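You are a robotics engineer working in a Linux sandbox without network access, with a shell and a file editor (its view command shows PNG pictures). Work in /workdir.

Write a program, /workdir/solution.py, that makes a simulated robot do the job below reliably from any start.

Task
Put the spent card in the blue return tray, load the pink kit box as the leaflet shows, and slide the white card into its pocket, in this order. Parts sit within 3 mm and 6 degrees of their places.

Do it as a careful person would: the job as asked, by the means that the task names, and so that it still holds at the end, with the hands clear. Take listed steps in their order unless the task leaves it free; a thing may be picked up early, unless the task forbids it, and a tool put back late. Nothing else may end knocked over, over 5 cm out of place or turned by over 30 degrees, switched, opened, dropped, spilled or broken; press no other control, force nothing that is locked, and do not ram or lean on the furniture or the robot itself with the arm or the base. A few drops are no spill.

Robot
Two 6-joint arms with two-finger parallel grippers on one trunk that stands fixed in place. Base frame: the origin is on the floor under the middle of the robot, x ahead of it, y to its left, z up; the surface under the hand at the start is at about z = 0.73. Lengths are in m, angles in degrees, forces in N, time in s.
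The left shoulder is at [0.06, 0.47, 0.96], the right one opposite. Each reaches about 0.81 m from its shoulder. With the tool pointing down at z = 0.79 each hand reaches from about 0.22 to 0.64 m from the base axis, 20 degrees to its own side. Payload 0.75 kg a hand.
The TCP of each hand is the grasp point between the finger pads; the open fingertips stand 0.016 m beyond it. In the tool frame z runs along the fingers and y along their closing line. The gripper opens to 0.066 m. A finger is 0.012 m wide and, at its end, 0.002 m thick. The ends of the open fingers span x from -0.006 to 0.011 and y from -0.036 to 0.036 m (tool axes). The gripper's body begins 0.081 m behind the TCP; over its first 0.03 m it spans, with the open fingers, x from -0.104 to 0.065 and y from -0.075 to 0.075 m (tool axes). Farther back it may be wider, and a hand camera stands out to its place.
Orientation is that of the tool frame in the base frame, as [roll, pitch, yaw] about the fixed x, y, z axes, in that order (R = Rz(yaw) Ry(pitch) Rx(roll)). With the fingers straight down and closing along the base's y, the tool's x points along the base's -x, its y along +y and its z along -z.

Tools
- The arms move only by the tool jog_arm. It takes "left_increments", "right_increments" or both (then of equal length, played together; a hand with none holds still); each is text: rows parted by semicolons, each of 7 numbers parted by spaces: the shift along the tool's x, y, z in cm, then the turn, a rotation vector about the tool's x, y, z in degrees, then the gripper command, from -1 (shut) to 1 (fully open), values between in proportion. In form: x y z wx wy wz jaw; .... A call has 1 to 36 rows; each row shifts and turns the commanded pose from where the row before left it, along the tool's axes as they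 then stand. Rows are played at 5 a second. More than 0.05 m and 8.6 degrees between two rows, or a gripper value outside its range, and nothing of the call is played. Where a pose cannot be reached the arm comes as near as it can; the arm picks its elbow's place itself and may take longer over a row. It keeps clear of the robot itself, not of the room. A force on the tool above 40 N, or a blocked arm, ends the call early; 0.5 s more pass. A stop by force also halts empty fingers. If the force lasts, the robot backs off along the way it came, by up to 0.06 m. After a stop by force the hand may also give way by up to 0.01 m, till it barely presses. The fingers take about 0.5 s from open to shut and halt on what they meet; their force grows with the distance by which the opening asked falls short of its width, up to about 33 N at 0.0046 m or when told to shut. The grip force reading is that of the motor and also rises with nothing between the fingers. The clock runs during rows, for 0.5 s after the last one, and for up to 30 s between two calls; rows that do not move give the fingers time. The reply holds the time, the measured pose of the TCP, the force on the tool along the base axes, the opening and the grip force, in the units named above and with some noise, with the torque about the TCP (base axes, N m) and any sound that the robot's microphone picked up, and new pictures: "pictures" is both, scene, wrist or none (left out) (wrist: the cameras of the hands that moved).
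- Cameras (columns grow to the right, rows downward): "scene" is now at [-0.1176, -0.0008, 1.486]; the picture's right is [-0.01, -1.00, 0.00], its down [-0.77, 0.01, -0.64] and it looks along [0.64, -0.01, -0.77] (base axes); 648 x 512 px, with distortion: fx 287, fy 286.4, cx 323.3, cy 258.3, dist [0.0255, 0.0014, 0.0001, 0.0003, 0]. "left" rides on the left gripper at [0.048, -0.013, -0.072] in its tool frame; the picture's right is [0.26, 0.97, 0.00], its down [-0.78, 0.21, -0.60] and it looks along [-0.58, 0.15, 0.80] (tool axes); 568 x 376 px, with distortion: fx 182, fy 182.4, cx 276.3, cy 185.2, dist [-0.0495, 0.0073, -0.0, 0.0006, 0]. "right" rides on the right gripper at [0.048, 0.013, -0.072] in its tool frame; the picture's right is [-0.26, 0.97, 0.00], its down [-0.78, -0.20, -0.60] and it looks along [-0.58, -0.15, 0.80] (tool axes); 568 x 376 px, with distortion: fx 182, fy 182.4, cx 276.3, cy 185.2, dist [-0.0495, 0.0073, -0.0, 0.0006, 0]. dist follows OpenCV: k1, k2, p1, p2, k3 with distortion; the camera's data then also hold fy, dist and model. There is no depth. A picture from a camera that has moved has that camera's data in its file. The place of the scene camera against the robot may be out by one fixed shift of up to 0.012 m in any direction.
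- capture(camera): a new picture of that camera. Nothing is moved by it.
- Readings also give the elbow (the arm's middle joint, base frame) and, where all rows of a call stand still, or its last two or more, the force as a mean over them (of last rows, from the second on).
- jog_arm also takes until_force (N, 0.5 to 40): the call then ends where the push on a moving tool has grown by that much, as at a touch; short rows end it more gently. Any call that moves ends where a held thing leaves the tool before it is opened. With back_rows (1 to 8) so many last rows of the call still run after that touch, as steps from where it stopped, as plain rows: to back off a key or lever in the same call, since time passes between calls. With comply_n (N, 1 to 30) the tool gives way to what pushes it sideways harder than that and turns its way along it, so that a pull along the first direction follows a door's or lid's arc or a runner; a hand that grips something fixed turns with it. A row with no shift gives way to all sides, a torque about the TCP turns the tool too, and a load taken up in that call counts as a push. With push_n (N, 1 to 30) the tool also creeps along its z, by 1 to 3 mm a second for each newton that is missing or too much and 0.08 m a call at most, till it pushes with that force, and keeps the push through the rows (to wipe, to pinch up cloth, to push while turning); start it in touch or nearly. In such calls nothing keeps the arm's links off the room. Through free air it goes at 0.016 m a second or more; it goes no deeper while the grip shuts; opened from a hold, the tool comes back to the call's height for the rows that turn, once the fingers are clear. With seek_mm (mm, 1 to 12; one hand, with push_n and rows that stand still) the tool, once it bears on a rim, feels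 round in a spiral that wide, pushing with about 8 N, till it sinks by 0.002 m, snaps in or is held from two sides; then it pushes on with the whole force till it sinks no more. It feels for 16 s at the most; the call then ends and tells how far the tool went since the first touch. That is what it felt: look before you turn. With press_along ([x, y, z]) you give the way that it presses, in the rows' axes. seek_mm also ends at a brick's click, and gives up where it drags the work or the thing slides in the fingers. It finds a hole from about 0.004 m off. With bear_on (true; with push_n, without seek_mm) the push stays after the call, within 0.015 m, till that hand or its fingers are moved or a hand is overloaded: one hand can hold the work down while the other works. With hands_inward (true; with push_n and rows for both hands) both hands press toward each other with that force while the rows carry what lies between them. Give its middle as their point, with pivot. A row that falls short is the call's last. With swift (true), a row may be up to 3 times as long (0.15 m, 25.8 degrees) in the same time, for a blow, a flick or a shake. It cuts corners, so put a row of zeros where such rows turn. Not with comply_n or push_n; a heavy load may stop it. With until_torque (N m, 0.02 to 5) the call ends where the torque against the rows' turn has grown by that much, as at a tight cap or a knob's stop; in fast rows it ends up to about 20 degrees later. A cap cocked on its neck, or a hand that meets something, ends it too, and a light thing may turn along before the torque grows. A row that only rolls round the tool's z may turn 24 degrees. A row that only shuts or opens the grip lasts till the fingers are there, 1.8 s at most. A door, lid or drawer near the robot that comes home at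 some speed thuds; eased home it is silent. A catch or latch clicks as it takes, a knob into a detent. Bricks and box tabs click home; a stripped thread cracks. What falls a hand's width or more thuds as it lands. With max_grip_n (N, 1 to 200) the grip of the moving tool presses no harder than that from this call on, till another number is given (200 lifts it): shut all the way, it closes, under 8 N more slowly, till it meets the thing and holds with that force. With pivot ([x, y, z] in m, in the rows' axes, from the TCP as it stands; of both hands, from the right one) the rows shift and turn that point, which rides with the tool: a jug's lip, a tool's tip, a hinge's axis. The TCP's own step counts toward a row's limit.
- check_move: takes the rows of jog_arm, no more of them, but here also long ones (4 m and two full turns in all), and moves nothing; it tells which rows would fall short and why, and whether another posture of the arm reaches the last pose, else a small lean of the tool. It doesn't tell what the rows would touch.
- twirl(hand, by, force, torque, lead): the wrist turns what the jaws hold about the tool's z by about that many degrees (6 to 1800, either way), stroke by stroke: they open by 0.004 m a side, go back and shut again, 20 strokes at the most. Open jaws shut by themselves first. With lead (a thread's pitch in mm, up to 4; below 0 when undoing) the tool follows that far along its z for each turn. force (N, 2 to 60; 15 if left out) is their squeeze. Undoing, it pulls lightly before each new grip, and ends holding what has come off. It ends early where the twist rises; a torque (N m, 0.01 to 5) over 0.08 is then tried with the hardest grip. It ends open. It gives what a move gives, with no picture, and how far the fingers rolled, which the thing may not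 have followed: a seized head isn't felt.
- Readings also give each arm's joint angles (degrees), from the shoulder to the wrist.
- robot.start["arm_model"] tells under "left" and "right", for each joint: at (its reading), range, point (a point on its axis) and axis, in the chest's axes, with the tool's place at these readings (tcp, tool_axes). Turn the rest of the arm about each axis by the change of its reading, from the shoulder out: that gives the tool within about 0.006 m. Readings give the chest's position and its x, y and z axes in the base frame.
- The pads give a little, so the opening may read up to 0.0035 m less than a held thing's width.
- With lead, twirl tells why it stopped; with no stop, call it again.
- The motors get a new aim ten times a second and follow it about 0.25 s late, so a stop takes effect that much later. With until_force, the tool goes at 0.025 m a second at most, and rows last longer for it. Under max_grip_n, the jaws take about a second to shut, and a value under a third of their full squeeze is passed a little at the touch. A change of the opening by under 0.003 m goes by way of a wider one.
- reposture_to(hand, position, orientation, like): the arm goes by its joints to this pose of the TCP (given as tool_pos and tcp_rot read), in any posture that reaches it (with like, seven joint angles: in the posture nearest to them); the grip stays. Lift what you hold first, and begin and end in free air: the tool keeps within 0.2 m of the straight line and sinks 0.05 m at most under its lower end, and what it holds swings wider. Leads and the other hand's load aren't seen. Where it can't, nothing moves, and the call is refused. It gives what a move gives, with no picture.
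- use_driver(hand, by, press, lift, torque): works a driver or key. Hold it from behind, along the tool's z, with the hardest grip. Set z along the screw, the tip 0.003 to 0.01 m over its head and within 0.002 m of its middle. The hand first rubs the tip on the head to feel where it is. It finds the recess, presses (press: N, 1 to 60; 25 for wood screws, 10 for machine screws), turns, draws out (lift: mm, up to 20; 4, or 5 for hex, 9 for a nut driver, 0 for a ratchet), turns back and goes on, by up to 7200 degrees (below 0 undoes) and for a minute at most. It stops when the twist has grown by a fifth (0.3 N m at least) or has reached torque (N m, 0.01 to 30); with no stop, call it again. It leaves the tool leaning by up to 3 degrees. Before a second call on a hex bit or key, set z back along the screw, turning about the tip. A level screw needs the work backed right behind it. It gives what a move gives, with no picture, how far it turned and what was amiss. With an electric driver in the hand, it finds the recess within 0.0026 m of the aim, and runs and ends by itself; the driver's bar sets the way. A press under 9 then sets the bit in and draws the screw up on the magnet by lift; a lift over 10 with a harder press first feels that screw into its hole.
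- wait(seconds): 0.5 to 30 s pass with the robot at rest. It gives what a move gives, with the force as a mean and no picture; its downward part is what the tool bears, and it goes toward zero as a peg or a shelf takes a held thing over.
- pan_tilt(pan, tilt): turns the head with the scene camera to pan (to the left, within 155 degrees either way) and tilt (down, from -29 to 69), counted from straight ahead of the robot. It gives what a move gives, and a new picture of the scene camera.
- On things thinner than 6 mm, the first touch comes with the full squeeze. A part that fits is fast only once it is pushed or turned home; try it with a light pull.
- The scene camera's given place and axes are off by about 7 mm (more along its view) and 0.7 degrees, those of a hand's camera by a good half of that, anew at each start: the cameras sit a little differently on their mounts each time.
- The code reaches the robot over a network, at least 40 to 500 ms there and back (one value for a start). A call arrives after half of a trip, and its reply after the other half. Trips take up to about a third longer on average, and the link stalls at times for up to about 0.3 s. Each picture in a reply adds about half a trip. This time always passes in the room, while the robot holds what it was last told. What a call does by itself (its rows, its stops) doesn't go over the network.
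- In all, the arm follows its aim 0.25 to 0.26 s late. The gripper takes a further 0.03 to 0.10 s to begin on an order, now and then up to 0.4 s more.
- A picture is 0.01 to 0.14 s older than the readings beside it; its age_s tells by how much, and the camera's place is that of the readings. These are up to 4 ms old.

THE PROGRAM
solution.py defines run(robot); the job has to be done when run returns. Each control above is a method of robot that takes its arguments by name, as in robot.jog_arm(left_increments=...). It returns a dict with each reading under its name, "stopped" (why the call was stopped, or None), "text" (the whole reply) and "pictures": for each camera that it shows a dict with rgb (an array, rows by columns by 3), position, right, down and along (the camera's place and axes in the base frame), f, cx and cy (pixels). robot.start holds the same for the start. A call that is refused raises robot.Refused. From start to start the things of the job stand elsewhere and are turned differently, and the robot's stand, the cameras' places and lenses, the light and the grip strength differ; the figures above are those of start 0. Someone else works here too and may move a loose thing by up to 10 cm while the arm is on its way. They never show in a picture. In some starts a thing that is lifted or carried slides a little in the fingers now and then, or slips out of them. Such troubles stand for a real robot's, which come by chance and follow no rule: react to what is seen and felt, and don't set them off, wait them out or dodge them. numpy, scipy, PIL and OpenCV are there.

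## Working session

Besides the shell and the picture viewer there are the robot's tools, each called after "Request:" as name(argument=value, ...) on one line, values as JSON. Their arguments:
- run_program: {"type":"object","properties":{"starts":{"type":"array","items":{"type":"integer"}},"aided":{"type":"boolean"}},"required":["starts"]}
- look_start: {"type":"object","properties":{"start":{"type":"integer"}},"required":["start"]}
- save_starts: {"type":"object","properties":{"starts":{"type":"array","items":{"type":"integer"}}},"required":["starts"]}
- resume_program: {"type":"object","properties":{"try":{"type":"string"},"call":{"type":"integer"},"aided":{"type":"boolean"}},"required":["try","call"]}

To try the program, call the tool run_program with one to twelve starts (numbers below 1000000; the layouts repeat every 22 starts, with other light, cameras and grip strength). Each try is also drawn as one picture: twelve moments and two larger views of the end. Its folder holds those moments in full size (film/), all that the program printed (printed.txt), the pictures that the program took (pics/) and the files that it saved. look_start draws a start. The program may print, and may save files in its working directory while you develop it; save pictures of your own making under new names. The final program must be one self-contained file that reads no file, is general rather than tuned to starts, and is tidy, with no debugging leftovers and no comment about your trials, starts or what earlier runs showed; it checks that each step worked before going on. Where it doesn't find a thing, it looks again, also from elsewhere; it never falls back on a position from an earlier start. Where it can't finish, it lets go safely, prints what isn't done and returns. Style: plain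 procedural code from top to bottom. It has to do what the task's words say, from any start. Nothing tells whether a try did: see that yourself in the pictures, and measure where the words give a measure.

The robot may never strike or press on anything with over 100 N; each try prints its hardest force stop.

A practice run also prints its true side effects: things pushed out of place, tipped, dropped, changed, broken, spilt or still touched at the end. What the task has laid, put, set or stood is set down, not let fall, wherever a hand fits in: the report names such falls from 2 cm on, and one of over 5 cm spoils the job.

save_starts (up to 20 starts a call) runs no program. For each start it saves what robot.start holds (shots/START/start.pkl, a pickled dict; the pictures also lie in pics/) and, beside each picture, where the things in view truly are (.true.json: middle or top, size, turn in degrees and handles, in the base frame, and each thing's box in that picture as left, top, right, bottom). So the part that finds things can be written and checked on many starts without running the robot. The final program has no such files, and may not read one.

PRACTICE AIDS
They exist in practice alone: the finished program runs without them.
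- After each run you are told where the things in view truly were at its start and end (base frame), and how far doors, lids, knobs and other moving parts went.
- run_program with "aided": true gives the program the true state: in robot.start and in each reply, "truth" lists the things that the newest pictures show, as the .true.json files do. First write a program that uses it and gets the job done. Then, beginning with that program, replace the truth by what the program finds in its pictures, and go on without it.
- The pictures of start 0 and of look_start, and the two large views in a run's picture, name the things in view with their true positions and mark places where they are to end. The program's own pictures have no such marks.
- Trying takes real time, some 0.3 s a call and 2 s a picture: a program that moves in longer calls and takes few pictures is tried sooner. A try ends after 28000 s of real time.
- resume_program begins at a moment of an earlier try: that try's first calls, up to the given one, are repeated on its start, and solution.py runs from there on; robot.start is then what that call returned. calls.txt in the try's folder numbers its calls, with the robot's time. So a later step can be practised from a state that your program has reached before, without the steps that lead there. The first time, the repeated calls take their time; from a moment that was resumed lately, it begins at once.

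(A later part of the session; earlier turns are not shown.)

```bash
cd /workdir && cat src/60_steps.py
```

```text
# ---------------------------------------------------------------- taking and putting

NUDGES = [(0, 0), (0, 0), (0.0015, 0), (-0.0015, 0), (0, 0.0015), (0, -0.0015)]
CARD_LEAN, CARD_FOOT = 30, 0.038


def feet_of(thing):
    """The points by which a thing's place is judged: the middle of a part's foot, the lower corners of a plate."""
    return np.zeros((1, 3)) if thing["kind"] in NESTS else np.array([[0.5, 0, 0], [-0.5, 0, 0]]) * size_of(thing)


def check_hold(hand, helpers=()):
    """Measure how the thing sits in the fingers. A hand's own camera sees a plate edge on, so the head's helps."""
    thing = arms[hand]["held"]
    cameras = [hand, *helpers] + ["scene"] * (thing["kind"] not in NESTS)
    views, pads = [look(camera) for camera in cameras], inverse(thing["pose"]) @ shift(*PAD)
    for slide in (1, 3):
        if locate(thing, views, spread_of((3.5 * slide, 0.7, 3.5 * slide), (1, 3 * slide, 1.5), pads)):
            return views
    raise Trouble(f"the {thing['kind']} does not show in the {hand} hand")


def open_and_withdraw(hand, grasp):
    grip(hand, grasp["opening"])
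    glide(hand, within_reach(hand, drawn_back(tool_of(hand), grasp["back"])))


def close_in(thing, grasp, tool):
    """Bring the open fingers round a thing, aiming anew after each look. Gives False if it is far from where it was."""
    hand, planned, views = grasp["hand"], pose_of(thing), []
    grip(hand, grasp["opening"], rest=0)
    travel(hand, drawn_back(tool, grasp["back"]))
    for back, mm in [(grasp["back"] - 0.012, 6), (0, 2)] + [(0, 2)] * (thing["at"] == "hand"):
        if thing["at"] == "hand":
            check_hold(thing["hand"], [hand])
        else:
            views.append(look(hand))
            if not locate_at_rest(thing, views, mm):
                lose(thing)
                raise Trouble(f"the {thing['kind']} is not where it was")
        moved = untwist(inverse(planned) @ pose_of(thing))
        if back and (np.linalg.norm(moved[:3]) > 0.012 or np.linalg.norm(moved[3:]) > 7 * DEG):
            return False
        goal = drawn_back(pose_of(thing) @ inverse(planned) @ tool, back)
        glide(hand, goal)
    if settle(hand, goal, PAD[None], 0.0015) > 0.006:
        open_and_withdraw(hand, grasp)
        raise Trouble(f"the {hand} hand does not get round the {thing['kind']}")
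    return True


def take(thing, grasp, tool):
    """Grip a thing where it rests, or out of the other hand."""
    hand, giver = grasp["hand"], thing["hand"] if thing["at"] == "hand" else None
    if not giver:
        go_home(OTHER[hand])
    if not close_in(thing, grasp, tool):
        return
    grip(hand, 0)
    least = -1 if "card" in thing["kind"] else max(grasp["width"] - 0.0045, 0.4 * grasp["width"])
    gripped = least < arms[hand]["width"] < grasp["width"] + (0.008 if thing["kind"] == "stopper" else 0.003)
    if gripped and giver:
        check_hold(giver, [hand])
        x, _, z = apply(inverse(pose_of(thing)) @ tool_of(hand), PAD) - size_of(thing) * (0, 0, 0.5)
        gripped = (np.abs([x, z]) < size_of(thing)[[0, 2]] / 2 - 0.003).all()
    if not gripped:
        open_and_withdraw(hand, grasp)
        raise Trouble(f"the {hand} hand missed the {thing['kind']}")
    held, pinched, given = inverse(tool_of(hand)) @ pose_of(thing), apply(inverse(grasp["pose"]), PAD), dict(thing)
    if thing["kind"] not in NESTS:
        held = held @ turn("x", np.arctan(held[1, 2] / held[1, 1]) / DEG)
    thing.update(grasp, at="hand", pose=shift(0, -apply(held, pinched)[1], 0) @ held)
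    arms[hand]["held"] = thing
    if giver:
        arms[giver]["held"] = None
        open_and_withdraw(giver, given)
        go_home(giver)
    else:
        thing["origin"] = place_of(given)
        rise(hand, thing["origin"]["lift"])
    views = check_hold(hand)
    askew = thing["kind"] in NESTS and np.linalg.norm((apply(inverse(thing["pose"]), PAD) - pinched)[:2]) > 0.0065
    if askew or (in_stand(given) and not locate_stand(views[:1], 4)):
        put(hand, thing["origin"], thing["origin"]["pose"] @ inverse(thing["pose"]))
        raise Trouble(f"the {thing['kind']} slid to the edge of the fingers" if askew else "the stand came along")


def way_in(kind, place):
    """The stages of the last stretch as shifts from where the thing is let go, each with how closely it is to be held.

    Where that is not given, the thing has just entered something and may have caught.
    """
    if place["at"] == "rest":
        return [((0, 0, 0.01 if kind in NESTS else 0.03), 0.002), ((0, 0, -0.002), 1)]
    if kind in NESTS:
        stages, last = [(0, FOAM - NEST_FLOOR[kind] + 0.007, 0.0012)], (0, 0, -0.001)
    elif kind == "divider":
        stages, last = [(0, 0.122, 0.002), (0, 0.11, 0.001), (0, 0.085, None), (0, 0.04, 0.0012), (0, 0.018, None)], (0, 0, 0.001)
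    else:
        stages, last = [(-0.006, 0.058, 0.002), (-0.006, 0.05, 0.001), (0.002, 0.041, None), (0.002, 0.028, None)], (0.001, 0, 0)
    return [((x, 0, z - place["short"]), tolerance) for x, z, tolerance in stages if z > place["short"] + 0.004] + [(last, None)]


def aim(thing, pose):
    """The tool's pose that has the held thing in this pose, and the points to steer by."""
    return pose @ inverse(thing["pose"]), apply(thing["pose"], feet_of(thing))


def call_helper(hand, point):
    """Have the other hand's camera watch a point. Gives the cameras that now help."""
    near = arms[hand]["held"]["kind"] in NESTS
    return [OTHER[hand]] * len(look_at(OTHER[hand], point, 0.17 if near else 0.26, 0, 15 if near else 45))


def lower(hand, goal, stages, helpers):
    """Bring the held thing down stage by stage, measuring at each. Where it catches, go back up and aim anew, with help."""
    thing, k, snags = arms[hand]["held"], 0, 0
    check_hold(hand, helpers)
    while k < len(stages):
        offset, tolerance = stages[k]
        pose = shift(*NUDGES[snags], 0) @ shift(*offset) @ goal
        descend(hand, *aim(thing, pose))
        #DBG dbg('  stage', k, miss_of(hand, *aim(thing, pose)).ravel() * 1e3, _LOG[-1].get(hand + '_contact_force'), 'el %.0f' % (arms[hand]['q'][2] / DEG), 'lag', arms[hand]['lag'][:, 1:3].T.ravel() / DEG)
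        check_hold(hand, helpers)
        if tolerance:
            settle(hand, *aim(thing, pose), tolerance)
        elif miss_of(hand, *aim(thing, pose))[:, 2].max() > 0.004:
            #DBG dbg('  SNAG', miss_of(hand, *aim(thing, pose)).ravel() * 1e3)
            snags, k = snags + 1, max(j for j in range(k) if stages[j][1]) - 1
            if snags == len(NUDGES) or not helpers:
                glide(hand, aim(thing, shift(0, 0, 0.008) @ shift(*stages[0][0]) @ goal)[0])
                if snags == len(NUDGES):
                    raise Trouble(f"the {thing['kind']} does not go in")
                helpers += call_helper(hand, apply(goal, (0, 0, 0.025)))
                check_hold(hand, helpers)
                k = -1
        k += 1


def is_seated(thing, goal):
    miss = inverse(goal["pose"]) @ thing["pose"]
    spin = yaw_of(miss) % SYMMETRY[thing["kind"]]
    feet = apply(miss @ turn("z", -round(yaw_of(miss) / 180) * 180), feet_of(thing)) - feet_of(thing)
    if thing["kind"] == "stopper" and min(spin, 60 - spin) > 6:
        return False
    return feet[:, 2].max() < (0.003 if thing["kind"] in NESTS else 0.004) and np.abs(feet[:, :2]).max() < 0.006 and lean_of(miss) < 6


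def hover(hand, place, tool):
    """Carry the held thing over the place, with some room for it to slide in the fingers if the arm reaches that high."""
    poses = [within_reach(hand, shift(0, 0, place["lift"] + room) @ tool, REACH - 0.001) for room in (0.014, 0.007, 0)]
    travel(hand, next((pose for pose in poses if joints_for(hand, pose) is not None), poses[-1]))


def put(hand, place, tool, goal=None):
    """Set the held thing down at a place on its way to the goal, let go, and see how it sits."""
    thing, helpers = arms[hand]["held"], []
    kind, end = thing["kind"], tool @ thing["pose"]
    hover(hand, place, tool)
    if kind not in NESTS and place["at"] == "goal":
        helpers = call_helper(hand, (*end[:2, 3], 0.19))
    lower(hand, end, way_in(kind, place), helpers)
    arms[hand]["held"] = None
    thing.update(at="rest", pose=end)
    open_and_withdraw(hand, thing)
    if place["at"] == "goal":
        spin = round(yaw_of(inverse(goal["pose"]) @ end) / SYMMETRY[kind]) * SYMMETRY[kind]
        thing["pose"], views = goal["pose"] @ turn("z", spin), [look(camera) for camera in [hand, *helpers]]
        if not any(locate(thing, views, spread_of((far, far, 2 + far), (1.5 * far, 1.5 * far, 0.5 * far))) for far in (1, 6)):
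            lose(thing)
        elif is_seated(thing, goal):
            thing["at"], goal["thing"] = "goal", thing
            return
        raise Trouble(f"the {kind} is not seated")


def set_aside(hand):
    """Put down what a hand still holds: where it came from, on a free spot, or else gently on what is below it."""
    thing = arms[hand]["held"]
    for place in [thing["origin"]] + spots_for(thing["kind"], False):
        tool = best_tool(thing, place, obstacles(None, [thing]))[1]
        if place["at"] == "rest" and tool is not None and thing["kind"] != "spent card" and attempt(put, hand, place, tool):
            return
    if arms[hand]["held"] is thing:
        blocks, drop = obstacles(hand), 0
        while clearance(hand, joints_for(hand, shift(0, 0, -drop) @ tool_of(hand)), OPEN / 2, blocks, load_of(hand)) > 0.004:
            drop += 0.004
        attempt(glide, hand, shift(0, 0, -drop) @ tool_of(hand), 0.004)
        thing.update(pose=pose_of(thing), at="rest")
        arms[hand]["held"] = None
        open_and_withdraw(hand, thing)


def tray_place():
    """Where the spent card is set on its edge: along the tray's far side, leaning toward the robot."""
    tray = the("tray")["pose"]
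    outward = turn("z", heading_to("right", tray[:3, 3]))[:3, 0]
    tray = tray @ turn("z", 0 if tray[:3, 1] @ outward > 0 else 180)
    return dict(pose=tray @ shift(0, CARD_FOOT, 0.003) @ turn("x", CARD_LEAN), lift=0.07, tray=tray)


def lay_card(hand, tool, goal):
    """Set the card's lower edge on the tray's floor and let the card sink down on one finger."""
    card, tray = arms[hand]["held"], the("tray")
    hover(hand, goal, tool)
    if not locate(tray, [look(hand)], resting_spread(tray, 6)):
        lose(tray)
        raise Trouble("the tray is not where it was")
    place = tray_place()
    end = min((place["pose"] @ turn("z", spin) for spin in (0, 180)), key=lambda p: -p[:3, 0] @ pose_of(card)[:3, 0])
    for height in (0.05, 0.008):
        check_hold(hand)
        tool, feet = aim(card, end)
        glide(hand, shift(0, 0, height) @ tool, 0.005)
        settle(hand, shift(0, 0, height) @ tool, feet, 0.0015 + height / 20)
    descend(hand, tool, feet)
    card.update(pose=place["tray"] @ shift(0, CARD_FOOT, 0.004) @ turn("x", 90), at="goal")
    arms[hand]["held"] = None
    grip(hand, 0.03)
    tips = apply(inverse(place["tray"]) @ tool, [(PAD[0], y, 0.015) for y in (0.015, -0.015)])
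    under = tips[tips[:, 2].argmin()]
    for y, z in ((-0.021, 0.029), (-0.034, 0.039)):
        glide(hand, shift(*place["tray"][:3, :3] @ (0, y - under[1], z - under[2])) @ tool, 0.003)
        #DBG look(hand)
    rise(hand, 0.06)
    views = look_at(hand, place["tray"][:3, 3], 0.2)
    inside = apply(place["tray"], skin((-0.095, -0.025, 0.005), (0.095, 0.025, 0.005)))
    #DBG dbg('  yellow', share_of(views, "yellow", inside))
    if share_of(views, "yellow", inside) < 0.35:
        lose(card)
        raise Trouble("the spent card does not lie in the tray")
    goal["thing"] = card
```

```bash
cd /workdir && cat src/55_survey.py src/40_find.py
```

```text
# ---------------------------------------------------------------- surveying

CLEAR = 0.4
IN_SLOT = spread_of((2, 0.7, 0.7), (2, 0.1, 0.2))
IN_POCKET = shift(*POCKET) @ turn("z", 90)
PARTS_SIDE = (-0.32, -0.62), (0.2, 0.22)
LEVELS = [(0.002, (-0.3, -0.6), (0.2, 0.6)), (FOAM, (-0.135, -0.175), (0.135, 0.175))]
LOOKOUTS = [(-0.22, -0.42, 0.02), (-0.07, -0.42, 0.02), (0.08, -0.38, 0.02), (-0.1, -0.3, 0.02), (-0.23, -0.25, 0.02),
            (-0.24, -0.05, 0.02)]
MORE_LOOKOUTS = [(-0.07, -0.09, FOAM), (0.05, -0.08, FOAM), (-0.07, 0.09, FOAM), (0.05, 0.08, FOAM), (-0.24, 0.1, 0.02),
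                 (-0.22, 0.3, 0.02), (0.05, 0.27, 0.02)]


def viewpoint(hand, target, reach, swing=0, lean=0):
    """A tool pose from which the hand's camera has the point in clear view, beside the fingers."""
    blocks, screen, best = obstacles(hand), stacked(box_walls()), (NO_GOOD, None)
    for far, aside, tilt in itertools.product((0, 0.04, 0.08, 0.13), range(-75, 76, 25), range(-30, 61, 15)):
        ray = apply(mount_of(hand), (reach + far) * unit(np.array([0, -0.42, 1])))
        pose = shift(*target) @ pointing(heading_to(hand, target) + aside, tilt) @ shift(*-ray)
        q = joints_for(hand, pose)
        if q is None:
            continue
        merit = comfort(q) - 25 * far - ((aside - swing) / 35) ** 2 - ((tilt - lean) / 25) ** 2
        if merit > best[0] and clearance(hand, q, OPEN, blocks, load_of(hand)) > 0.025:
            merit -= 10 * hidden(np.array([target]) + [0, 0, 0.01], (pose @ mount_of(hand))[:3, 3], screen)[0]
            best = max(best, (merit, pose), key=lambda b: b[0])
    return best[1]


def look_at(hand, target, reach=0.24, swing=0, lean=0):
    """A list with a view of the point, or an empty one if the hand finds no place to look from."""
    pose = viewpoint(hand, target, reach, swing, lean)
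    if pose is None:
        return []
    travel(hand, pose)
    return [look(hand)]


def look_round(points, reach, swing):
    """The head's view with the arms out of the way, and views of these points by the hand on their side."""
    for hand in HANDS:
        go_home(hand)
    views = [head_view()]
    for point in points:
        go_home(OTHER[hand_for(point)])
        views += look_at(hand_for(point), point, reach, swing)
    return views


def hand_for(point):
    return "left" if point[1] > 0 else "right"


def colour_mask(view, colour):
    red, green, blue = view["image"].transpose(2, 0, 1)
    if colour == "blue":
        return (blue - red > 0.55 * (view["image"].mean(2) + 12)) & (blue > green) & (view["free"] > 0)
    return (np.minimum(red, green) - blue > 0.2 * (red + 15)) & (red > 0.95 * green) & (view["free"] > 0)


def share_of(views, colour, points):
    """How many of the points that show in the views have that colour, as a share."""
    hits = seen = 0
    for view in views:
        uv = pixels(view, points[~hidden(points, view["pose"][:3, 3], stacked(box_walls()))])[None]
        if uv.size:
            hits += look_up(colour_mask(view, colour).astype(np.float32), uv).sum()
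            seen += look_up(view["free"], uv).sum()
    return hits / max(seen, 1)


def blue_patch(view, side):
    """The middle of what the head sees of blue on that side of the box."""
    rows, columns = np.nonzero(colour_mask(view, "blue"))
    points = on_level(view, np.column_stack([columns, rows]), 0.04) if len(rows) else np.zeros((0, 3))
    points = points[(np.abs(points[:, 0]) < 0.35) & (np.abs(points[:, 1] * side - 0.47) < 0.47 - OUTER[1])]
    return np.median(points, 0) if len(points) > 20 else None


def fit_blue(views, points, near):
    """Shift and turn the points over the table till they lie on blue in all the views."""
    tries = np.array([[near[0], near[1], 0]])
    for metres, angle, blur in ((0.045, 2, 6), (0.015, 0.15, 3), (0.005, 0.05, 1.5), (0.002, 0.02, 1)):
        tries = np.vstack([tries, tries[DICE.integers(len(tries), size=4000)] + DICE.normal(size=(4000, 3)) * (metres, metres, angle)])
        flat = (points[:, 0] + 1j * points[:, 1]) * np.exp(1j * tries[:, 2:]) + tries[:, :1] + 1j * tries[:, 1:2]
        placed, merit = np.dstack([flat.real, flat.imag, np.broadcast_to(points[:, 2], flat.shape)]), 0
        for view in views:
            image = cv2.GaussianBlur((colour_mask(view, "blue") - 0.4 * view["free"]).astype(np.float32), (0, 0), blur)
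            merit = merit + look_up(image, pixels(view, placed)).mean(1)
        tries = tries[np.argsort(-merit)[:25]]
    return shift(*tries[0, :2], 0) @ turn("z", tries[0, 2] / DEG)


def scan(views, kind, low, high, lie=shift(0, 0, 0.002), least=0.3):
    """The likeliest places of a thing in this region, each with how well its edges show there."""
    step, side = 0.0025, 16
    counts = np.ceil((np.array(high) - low) / (step * side)).astype(int)
    cells = (np.array(list(itertools.product(range(side), repeat=2))) - (side - 1) / 2) * step
    moves = np.hstack([cells @ lie[:2, :3], np.zeros((len(cells), 3))])
    total, weight, screen = np.zeros(counts * side), np.full(counts * side, 0.25), screens()
    for view in views:
        score, trust = np.zeros((2, *total.shape), np.float32)
        for i, j in np.ndindex(*counts):
            pose = shift(*(low + (np.array([i, j]) + 0.5) * step * side), 0) @ lie
            ahead = apply(inverse(view["pose"]), pose[:3, 3])
            sharp = min(view["f"] / np.linalg.norm(ahead) / 700, 1)
            if ahead[2] > 0.45 * np.linalg.norm(ahead) and sharp > 0.3:
                sums, count = agreement(view, pose, model_of(kind, pose, screen), moves, 0.7 * (sharp > 0.5))
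                tile = np.s_[i * side:(i + 1) * side, j * side:(j + 1) * side]
                score[tile], trust[tile] = sums.reshape(side, side) / max(count, 1), sharp * min(count / 80, 1) ** 2
        total += (0.9 * cv2.dilate(score, np.ones((3, 3))) + 0.1 * score) * trust
        weight += trust
    merit = total / weight
    peaks = np.argwhere((merit == cv2.dilate(merit, np.ones((11, 11)))) & (merit > least))
    return [(merit[i, j], shift(*(low + (np.array([i, j]) + 0.5) * step), 0) @ lie) for i, j in peaks]


def resting_spread(thing, mm):
    """How far a thing at rest may be from where it is thought to be."""
    if thing["kind"] in ("tray", "stand"):
        return spread_of((mm, mm, 1.5), (0.2, 0.2, mm / 3))
    if thing["kind"] not in NESTS:
        return spread_of((mm, mm, 1.5), (1.5, 0.3, 0.5 + mm / 4))
    if lean_of(thing["pose"]) < 3:
        return spread_of((mm, mm, 2), 0.1)
    return spread_of(0.7 * mm, (1 + mm, 1 + mm, 0.1), shift(0, 0, size_of(thing)[2] / 2))


def locate(thing, views, spread):
    """Measure where a thing is. Tells whether it was there."""
    found = match_any_spin(views, thing["kind"], pose_of(thing), spread, screens(thing))
    #DBG dbg('  locate', thing["kind"], fmt(found["pose"]), 'moved', untwist(inverse(pose_of(thing)) @ found["pose"]) * [1e3, 1e3, 1e3, 57, 57, 57], found["seen"], '%.2f %.2f' % (found["share"], found["clear"]), world['res'][:2], 'w %.1f' % (arms[thing['hand']]['width'] * 1e3) if thing['at'] == 'hand' else '')
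    if found["clear"] > CLEAR:
        thing["pose"] = inverse(tool_of(thing["hand"])) @ found["pose"] if thing["at"] == "hand" else found["pose"]
    return found["clear"] > CLEAR


def in_stand(thing):
    return (thing["kind"] in ("divider", "white card") and thing["at"] == "rest" and count_of("stand") and lean_of(thing["pose"]) < 12
            and np.abs(apply(inverse(the("stand")["pose"]), thing["pose"][:3, 3])).max() < 0.06)


def locate_stand(views, mm):
    """Measure where the stand is, and with it the plates in it."""
    stand, plates = the("stand"), [thing for thing in things if in_stand(thing)]
    before = stand["pose"]
    found = locate(stand, views, resting_spread(stand, mm))
    for plate in plates:
        plate["pose"] = stand["pose"] @ inverse(before) @ plate["pose"]
    return found


def locate_at_rest(thing, views, mm):
    """A hand sees the plate that it reaches for edge on, so the stand or the box tells better where that is."""
    if in_stand(thing):
        return locate_stand(views, mm)
    return thing["pose"] is IN_POCKET or locate(thing, views, resting_spread(thing, mm))


def may_be_there(views, kind, pose):
    """Whether a part in this pose would be clear of all that is known, and has the right colour."""
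    core = apply(pose, np.vstack([ring(0.007, z, ANY, 8)[:, :3] for z in (0.008, 0.017, 0.026)]))
    taken = any(np.linalg.norm(middle_of(t) - core.mean(0)) < 0.024 for t in things if t["kind"] in NESTS)
    return (not taken and distance(core.mean(0)[None], stacked(fixtures())) > -0.002
            and (share_of(views, "yellow", core) > 0.45) == (kind == "stopper"))


def find_parts(views):
    """Add the standing parts that the views show and that are not yet known."""
    sightings = [(merit, kind, pose) for kind in NESTS if count_of(kind) < len(NESTS[kind])
                 for merit, pose in scan(views, kind, *PARTS_SIDE)]
    for merit, kind, pose in sorted(sightings, key=lambda s: -s[0]):
        if count_of(kind) == len(NESTS[kind]) or not may_be_there(views, kind, pose):
            continue
        core, spread = apply(pose, ring(0.007, 0.017, ANY, 8)[:, :3]), resting_spread(dict(kind=kind, pose=pose), 5)
        fits = [match_any_spin([view], kind, pose, spread, screens(), 400)
                for view in views if "hand" in view and look_up(view["free"], pixels(view, core)[None]).mean() > 0.7]
        best = max(fits, key=lambda f: f["clear"] * min(f["seen"], 90), default=dict(clear=0))
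        #DBG dbg('  part?', kind, '%.2f' % merit, fmt(pose), '%.2f' % best["clear"], fmt(best.get("pose", pose)))
        if best["clear"] > 0.45:
            add(kind, best["pose"])


def fallen_fits(views, kind, near, radius, count):
    """The best fits of a part that stands or lies anyhow within this radius of a point."""
    sightings, fits = [], []
    for (level, low, high), attitude in itertools.product(LEVELS, attitudes_of(kind)):
        low, high = np.maximum(low, near[:2] - radius), np.minimum(high, near[:2] + radius)
        if (low < high).all():
            sightings += scan(views, kind, low, high, resting(kind, attitude, np.array([0, 0, level])))
    for merit, pose in sorted(sightings, key=lambda s: -s[0]):
        middle = apply(pose, (0, 0, SIZES[kind][2] / 2))
        tried = sum(np.linalg.norm(f["middle"] - middle) < 0.02 for f in fits)
        if len(fits) < count and tried < 4 and may_be_there(views, kind, pose):
            close = [view for view in views if "hand" in view]
            found = match_any_spin(close, kind, pose, resting_spread(dict(kind=kind, pose=pose), 5), screens(), 600)
            fits.append(dict(found, middle=middle))
            #DBG dbg('  fallen?', kind, '%.2f' % merit, fmt(pose), '%.2f' % found["clear"], found["seen"], fmt(found["pose"]))
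    return sorted(fits, key=lambda f: -f["clear"] * f["seen"] ** 0.3)


def search_part(kind):
    """Look for a part that was moved or has fallen: first near where it was lost, then everywhere."""
    near = world.get("lost at", np.zeros(3))
    for radius, swing in ((0.16, 0), (0.8, 30), (0.8, -30)):
        points = sorted(LOOKOUTS + MORE_LOOKOUTS, key=lambda p: np.linalg.norm(p[:2] - near[:2]))
        points = [p for k, p in enumerate(points) if k < 3 or np.linalg.norm(p[:2] - near[:2]) < radius]
        world["unseen"], seen = 0.06, []
        views = look_round(sorted(points, key=hand_for), 0.24, swing)
        world["unseen"] = 0
        for found in fallen_fits(views, kind, near, radius, 16):
            middle = found["middle"]
            if found["clear"] < 0.3 or len(seen) == 3 or any(np.linalg.norm(middle - other) < 0.03 for other in seen):
                continue
            seen.append(middle)
            go_home(OTHER[hand_for(middle)])
            world["unseen"] = 0.06
            close = [view for aside in (-35, 35) for view in look_at(hand_for(middle), middle, 0.17, aside)]
            world["unseen"] = 0
            for best in fallen_fits(close, kind, middle, 0.02, 5)[:1]:
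                if best["clear"] > 0.45:
                    return add(kind, best["pose"])
    raise DeadEnd(f"a {kind} is nowhere to be seen")


def find_tray(views, near):
    x, y, z = np.array(SIZES["tray"]) * (0.5, 0.5, 1) - 0.003
    pose = fit_blue(views, skin((-x, -y, 0.004), (x, y, z), 0.04), near)
    found = match([v for v in views if "hand" in v], "tray", pose, resting_spread(dict(kind="tray"), 6), screens())
    #DBG dbg('  tray', fmt(pose), fmt(found["pose"]), '%.2f' % found["clear"])
    if found["clear"] > 0.4:
        add("tray", found["pose"])


def find_stand(views, near):
    """Find the stand by its edges, with the blue dividers blanked, and then the plates in its slots."""
    close = [view for view in views if "hand" in view]
    bare = [dict(view, free=view["free"] * (1 - cv2.dilate(colour_mask(view, "blue").astype(np.float32), np.ones((5, 5)))))
            for view in close]
    sightings = [s for yaw in range(-90, 90, 4) for s in scan(bare, "stand", near[:2] - 0.1, near[:2] + 0.1, turn("z", yaw), 0.15)]
    fits = [match(bare, "stand", pose, resting_spread(dict(kind="stand"), 4), screens())
            for _, pose in sorted(sightings, key=lambda s: -s[0])[:16]]
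    #DBG dbg('  stand', [(fmt(f["pose"]), '%.2f' % f["clear"]) for f in sorted(fits, key=lambda f: -f["clear"])[:8:3]])
    for found in sorted(fits, key=lambda f: -f["clear"]):
        if found["clear"] > 0.5 and not count_of("stand"):
            add("stand", found["pose"])
            if not find_plates(close):
                things.pop()


def find_plates(views):
    """Add the plates that the stand holds, and tell whether there are any.

    A plate that is drawn out leaning away from the stand's middle jams, so each is taken as leaning a little toward it.
    """
    slots = [the("stand")["pose"] @ shift(0, y, 0.008) @ turn("x", 30 * y) for y in (0.05, 0, -0.05)]
    for kind in ("divider", "divider", "white card"):
        if count_of(kind) < COUNTS[kind]:
            clear = [match(views, kind, slot, IN_SLOT, screens())["clear"] for slot in slots]
            #DBG dbg('  plate', kind, '()', np.array(clear))
            if max(clear) > 0.5:
                add(kind, slots.pop(int(np.argmax(clear))))
    return len(slots) < 3


def survey_parts():
    """Look over the table for the parts, a second time from other places if need be."""
    for swing, reach in ((0, 0.24), (40, 0.2)):
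        if any(count_of(kind) < len(NESTS[kind]) for kind in NESTS):
            world["unseen"] = 0.06
            views = look_round(LOOKOUTS, reach, swing)
            world["unseen"] = 0
            find_parts(views)


def survey_blue(kind, hand, finder):
    """Find the tray or the stand: roughly by its blue from the head, then closely from the hand on its side."""
    for turned in (0, 25, -25):
        if count_of(kind):
            return
        views = look_round([], 0, 0)
        near = blue_patch(views[0], SIDE[hand])
        if near is None:
            near = np.array([0, 0.4 * SIDE[hand], 0.04])
        world["unseen"] = 0.105
        for swing in (-30, 30):
            views += look_at(hand, near, 0.28, swing + turned)
        world["unseen"] = 0
        finder(views, near)
    if not count_of(kind):
        raise Trouble(f"the {kind} is nowhere to be seen")


def search_plate(kind):
    """Look for a plate that is not where it was thought to be."""
    if kind == "spent card":
        views = [view for swing in (-30, 30) for view in look_at("right", POCKET, 0.24, swing, 30)]
        if views and match(views, kind, IN_POCKET, IN_SLOT, screens())["clear"] > CLEAR:
            add(kind, IN_POCKET)
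    else:
        things[:] = [t for t in things if t["kind"] != "stand" and not in_stand(t)]
        attempt(survey_blue, "stand", "left", find_stand)
    if count_of(kind) < COUNTS[kind]:
        raise DeadEnd(f"the {kind} is not where a hand can take it")


# ---------------------------------------------------------------- finding things

# The circles that show on each part: radius and height, a little inside the chamfered corners.
CIRCLES = {"pin": [(0.0148, 0.0003), (0.015, 0.0063), (0.0144, 0.007), (0.01, 0.0488), (0.009, 0.05)],
           "stopper": [(0.0135, 0.0002), (0.0135, 0.0118), (0.0112, 0.0335)],
           "bump stop": [(0.0198, 0.0003), (0.0195, 0.0297), (0.0037, 0.0457)]}
FLATS = np.array([(np.cos(a * DEG), np.sin(a * DEG)) for a in (30, 90, 150)])


def within_part(kind, points):
    inside = False
    for k, (radius, low, high) in enumerate(PIECES[kind]):
        flat = points[..., :2]
        out = np.abs(flat @ FLATS.T).max(-1) if (kind, k) == ("stopper", 0) else np.linalg.norm(flat, axis=-1)
        inside = inside | ((out < radius - 0.0005) & (points[..., 2] > low + 0.0005) & (points[..., 2] < high - 0.0005))
    return inside


def part_edges(kind, eye):
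    edges = [ring(radius, z, ANY, 12 if radius < 0.005 else 36, kind == "stopper" and z < 0.02) for radius, z in CIRCLES[kind]]
    for k, (radius, low, high) in enumerate(PIECES[kind]):
        if (kind, k) == ("stopper", 0):
            radius, angles = radius / np.cos(30 * DEG), np.arange(6) * 60 * DEG
        elif np.hypot(eye[0], eye[1]) > 1.5 * radius:
            angles = np.arctan2(eye[1], eye[0]) + np.array([1, -1]) * np.arccos(radius / np.hypot(eye[0], eye[1]))
        else:
            continue
        slant = np.hypot(eye[0], eye[1]) / np.linalg.norm(eye)
        for c, s in zip(np.cos(angles), np.sin(angles)):
            edges.append(segment((radius * c, radius * s, low + 0.001), (radius * c, radius * s, high - 0.001),
                                 (c, s, 0), ANY, int((high - low) * slant / 0.0025) + 1))
    edges = np.vstack(edges)
    rays = edges[:, :3] + np.geomspace(0.0015, 0.045, 12)[:, None, None] * unit(eye - edges[:, :3])
    edges = edges[~within_part(kind, rays).any(0)]
    # Rounded corners make a part look a little smaller than it is.
    edges[:, :3] += 0.015 * ((0, 0, SIZES[kind][2] / 2) - edges[:, :3])
    return edges


def block_edges(size, eye, kind):
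    """The outline of a block as seen from a point."""
    half, middle, edges = np.array(size) / 2, np.array([0, 0, size[2] / 2]), []
    for along, first, second in ((0, 1, 2), (1, 2, 0), (2, 0, 1)):
        for s, t in itertools.product((1, -1), (1, -1)):
            facing = [sign * (eye - middle)[axis] > half[axis] for sign, axis in ((s, first), (t, second))]
            if facing[0] != facing[1] and half[along] > 0.005:
                out = np.eye(3)[first] * s + np.eye(3)[second] * t
                end = np.eye(3)[along] * (half[along] - 0.004)
                edges.append(segment(middle + out * half - end, middle + out * half + end, out, kind, int(18 + 120 * half[along])))
    return np.vstack(edges)


def stand_edges(eye):
    """The outline of the stand's base and of the tops of its two slotted bars."""
    edges, bars = [block_edges((0.17, 0.15, 0.008), eye, ANY)], (0.07, -0.07)
    for x, s in itertools.product(bars, (1, -1)):
        edges += [segment((x + s * 0.01, -0.072, 0.03), (x + s * 0.01, 0.072, 0.03), (s, 0, 1), ANY, 24),
                  segment((x - 0.009, s * 0.0745, 0.03), (x + 0.009, s * 0.0745, 0.03), (0, s, 1), ANY, 6)]
    edges = np.vstack(edges)
    return edges[~hidden(edges[:, :3], eye, stacked([block((x - 0.009, -0.073, 0), (x + 0.009, 0.073, 0.029)) for x in bars]))]


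def hidden(points, eye, blocks):
    """Which points lie behind one of the blocks."""
    frames, halves = blocks
    start = frames[:, :3, :3] @ points.T + frames[:, :3, 3:]
    way = (frames[:, :3, :3] @ eye + frames[:, :3, 3])[:, :, None] - start + 1e-9
    a, b = (-halves[:, :, None] - start) / way, (halves[:, :, None] - start) / way
    return (np.maximum(np.minimum(a, b).max(1), 0) < np.minimum(np.maximum(a, b).min(1), 1)).any(0)


def screens(but=None):
    """The blocks that may hide a thing from a camera."""
    blocks = [block((-0.14, -0.19, 0), (0.14, 0.19, FOAM - 0.002)), block((-0.158, -0.112, 0.137), (-0.155, 0.112, 0.152))]
    blocks += [block((-0.158, y - 0.014, 0.137), (-0.155, y + 0.014, 0.178)) for y in (0.098, -0.098)] + box_walls()
    for thing in things:
        if thing is not but:
            blocks += blocks_of(thing, pose_of(thing))
    return stacked(blocks)


def model_of(kind, pose, blocks=None):
    """The edges of that kind of thing that show from a point, when it is near the pose."""
    def model(eye, reach=None):
        if kind in NESTS:
            edges = part_edges(kind, eye)
        elif kind == "stand":
            edges = stand_edges(eye)
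        else:
            edges = block_edges(SIZES[kind], eye, BLUE if kind == "tray" else ANY)
        return edges if blocks is None else edges[~hidden(apply(pose, edges[:, :3]), apply(pose, eye), blocks)]
    return model


def edge_field(view, blur):
    """For each pixel, how clear an edge is there and which way it runs, as a vector of twice its angle."""
    if ("field", blur) not in view:
        image = cv2.GaussianBlur(view["image"], (0, 0), 0.7)
        light = cv2.GaussianBlur(image.mean(2), (0, 0), 2)[..., None] + 15
        across, down = (cv2.Sobel(image, -1, dx, 1 - dx, scale=1 / 8) / light for dx in (1, 0))
        xx, yy, xy = (across * across).mean(2), (down * down).mean(2), (across * down).mean(2)
        field = np.dstack([xx - yy, 2 * xy]) * (cv2.erode(view["free"], np.ones((3, 3))) / (xx + yy + 0.022 ** 2))[..., None]
        view["field", blur] = cv2.GaussianBlur(field, (0, 0), blur) if blur else field
    return view["field", blur]


def agreement(view, pose, model, moves, blur=0):
    """For each small move of the model, the sum of how well its edges lie on the picture's; and their number."""
    edges, _, normal, _ = drawn(view, pose, model(apply(inverse(pose), view["pose"][:3, 3])))
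    if not len(edges):
        return np.zeros(len(moves)), 0
    swing = np.cross(moves[:, None, 3:], np.eye(3))
    relative = inverse(view["pose"]) @ pose
    turns = ((np.eye(3) + swing + swing @ swing / 2) @ relative[:3, :3].T).astype(np.float32)
    points = edges[:, :3].astype(np.float32) @ turns + apply(relative, moves[:, None, :3]).astype(np.float32)
    field = look_up(edge_field(view, blur), project(view, points))
    doubled = np.column_stack([normal[:, 0] ** 2 - normal[:, 1] ** 2, 2 * normal[:, 0] * normal[:, 1]])
    return (field * doubled).sum((1, 2)), len(edges)


def match(views, kind, guess, spread, blocks=None, draws=900):
    """Search around the guess for the pose that suits the pictures best, and refine it."""
    model, tries, shape = model_of(kind, guess, blocks), np.zeros((1, spread.shape[1])), (draws, spread.shape[1])
    for width, share, blur in ((0.8, 1, 2.0), (1.5, 0.3, 2.0), (0.3, 0.7, 1.0), (0.1, 1, 0)):
        steps = np.clip(DICE.standard_t(4, shape), -4, 4) * (DICE.random(shape) < share) * width
        tries = np.vstack([tries, tries[DICE.integers(len(tries), size=draws)] + steps])
        sums = [agreement(view, guess, model, tries @ spread.T, blur) for view in views]
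        merit = sum(s for s, _ in sums) / max(sum(n for _, n in sums), 1) - 0.02 * np.log1p(np.square(tries) / 5).sum(1)
        tries = tries[np.argsort(-merit)[:12]]
    found = fit(views, model, guess, spread, (3, 2, 2), guess @ twist(spread @ tries[0]))
    sums = [agreement(view, found["pose"], model_of(kind, found["pose"], blocks), np.zeros((1, 6))) for view in views]
    seen = sum(n for _, n in sums)
    return dict(found, seen=seen, clear=float(sum(s[0] for s, _ in sums)) / max(seen, 25))


def match_any_spin(views, kind, guess, spread, blocks=None, draws=900):
    """The same for a thing that may have spun about its axis, which shows on a stopper alone."""
    if kind != "stopper":
        return match(views, kind, guess, spread, blocks, draws)
    fits = []
    for spin in (0, 20, -20):
        turned = np.kron(np.eye(2), turn("z", -spin)[:3, :3]) @ spread
        found = match(views, kind, guess @ turn("z", spin), np.column_stack([turned, np.eye(6)[5] * 6 * DEG]), blocks, draws)
        fits.append((found["clear"] + 0.03 * (spin == 0), found))
    return max(fits, key=lambda f: f[0])[1]
```

```bash
cd /workdir && cat sb.sh p.sh build.sh; ls runs | tail -30; ls runs/021* | head -30; ls dev
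```

```text
#!/bin/bash
# sb.sh run [start] : setbacks of each start of a run
for d in $(printf /workdir/runs/%03d_start$2* $1); do for f in $d/printed.txt; do echo "== $(basename $(dirname $f))"
awk '{ if (match($0,/^\[[0-9]+\]/)) n=substr($0,2,RLENGTH-2)+0; if ($0 ~ /SNAG/) s++; if ($0 ~ /^Setback|^Giving|^Not in|^The job|Error|^cpu/) { m=$0; sub(/^Setback: /,"",m); sub(/; the commanded.*/,"",m); sub(/\(the readings.*/,"",m); printf "%s%s %s | ", n, (s?" (" s " snags)":""), substr(m,1,110); s=0 } } END {print ""}' $f; done; done
#!/bin/bash
# p.sh run start from to : printed lines whose call number is in the range
f=$(printf /workdir/runs/%03d_start%s/printed.txt $1 $2)
awk -v a=$3 -v b=$4 '{ if (match($0,/^\[[0-9]+\]/)) n=substr($0,2,RLENGTH-2)+0; if (n>=a && n<=b && $0 !~ /^ *$/) print }' $f | grep -v -E "${X:-settle}" | sed -E 's/ +/ /g; s/\[ /[/g' | cut -c1-${W:-200}
#!/bin/bash
# build.sh            -> final program;  build.sh dev [experiment] -> with logging harness
cd /workdir
if [ "$1" = dev ]; then cat src/*.py $2 dev/harness.py | sed 's/#DBG //' > solution.py; else cat src/*.py | grep -v '#DBG ' > solution.py; fi
python3 -m py_compile solution.py && wc -l solution.py; date
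014_start6
015_start28
015_start38
015_start40
015_start41
016_start28
017_start28
018_start44
018_start45
018_start47
018_start49
018_start50
018_start53
018_start57
018_start60
018_start62
018_start63
019_start45
020_start44
020_start63
021_start66
021_start68
021_start69
021_start71
021_start74
021_start76
021_start79
021_start82
021_start84
021_start85
runs/021_start66:
calls.txt
film
film.png
log.pkl
pics
printed.txt
solution.py

runs/021_start68:
calls.txt
film
film.png
log.pkl
pics
printed.txt
solution.py

runs/021_start69:
calls.txt
film
film.png
log.pkl
pics
printed.txt
solution.py

runs/021_start71:
calls.txt
film
ba.py
cmds.py
drops.py
ds1.py
e1.py
e10.py
e11.py
e12.py
e2.py
e3.py
e4.py
e5.py
e6.py
e7.py
e8.py
edge.py
ev1.py
ev2.py
ev3.py
f19.py
f19b.py
feas.py
fing.py
grip.py
harness.py
held.py
ikfit.py
inhand.py
jumps.py
kfit.py
kfit2.py
kin.py
layouts.py
lint.py
off.py
plot.py
raw.py
show.py
slides.py
slides2.py
stops.py
t1.py
t2.py
t3.py
t4.py
t5.py
t6.py
t7.py
t8.py
t9.py
tr2.py
tr3.py
tr4.py
tr5.py
tr6.py
tr7.py
track.py
vis.py
```

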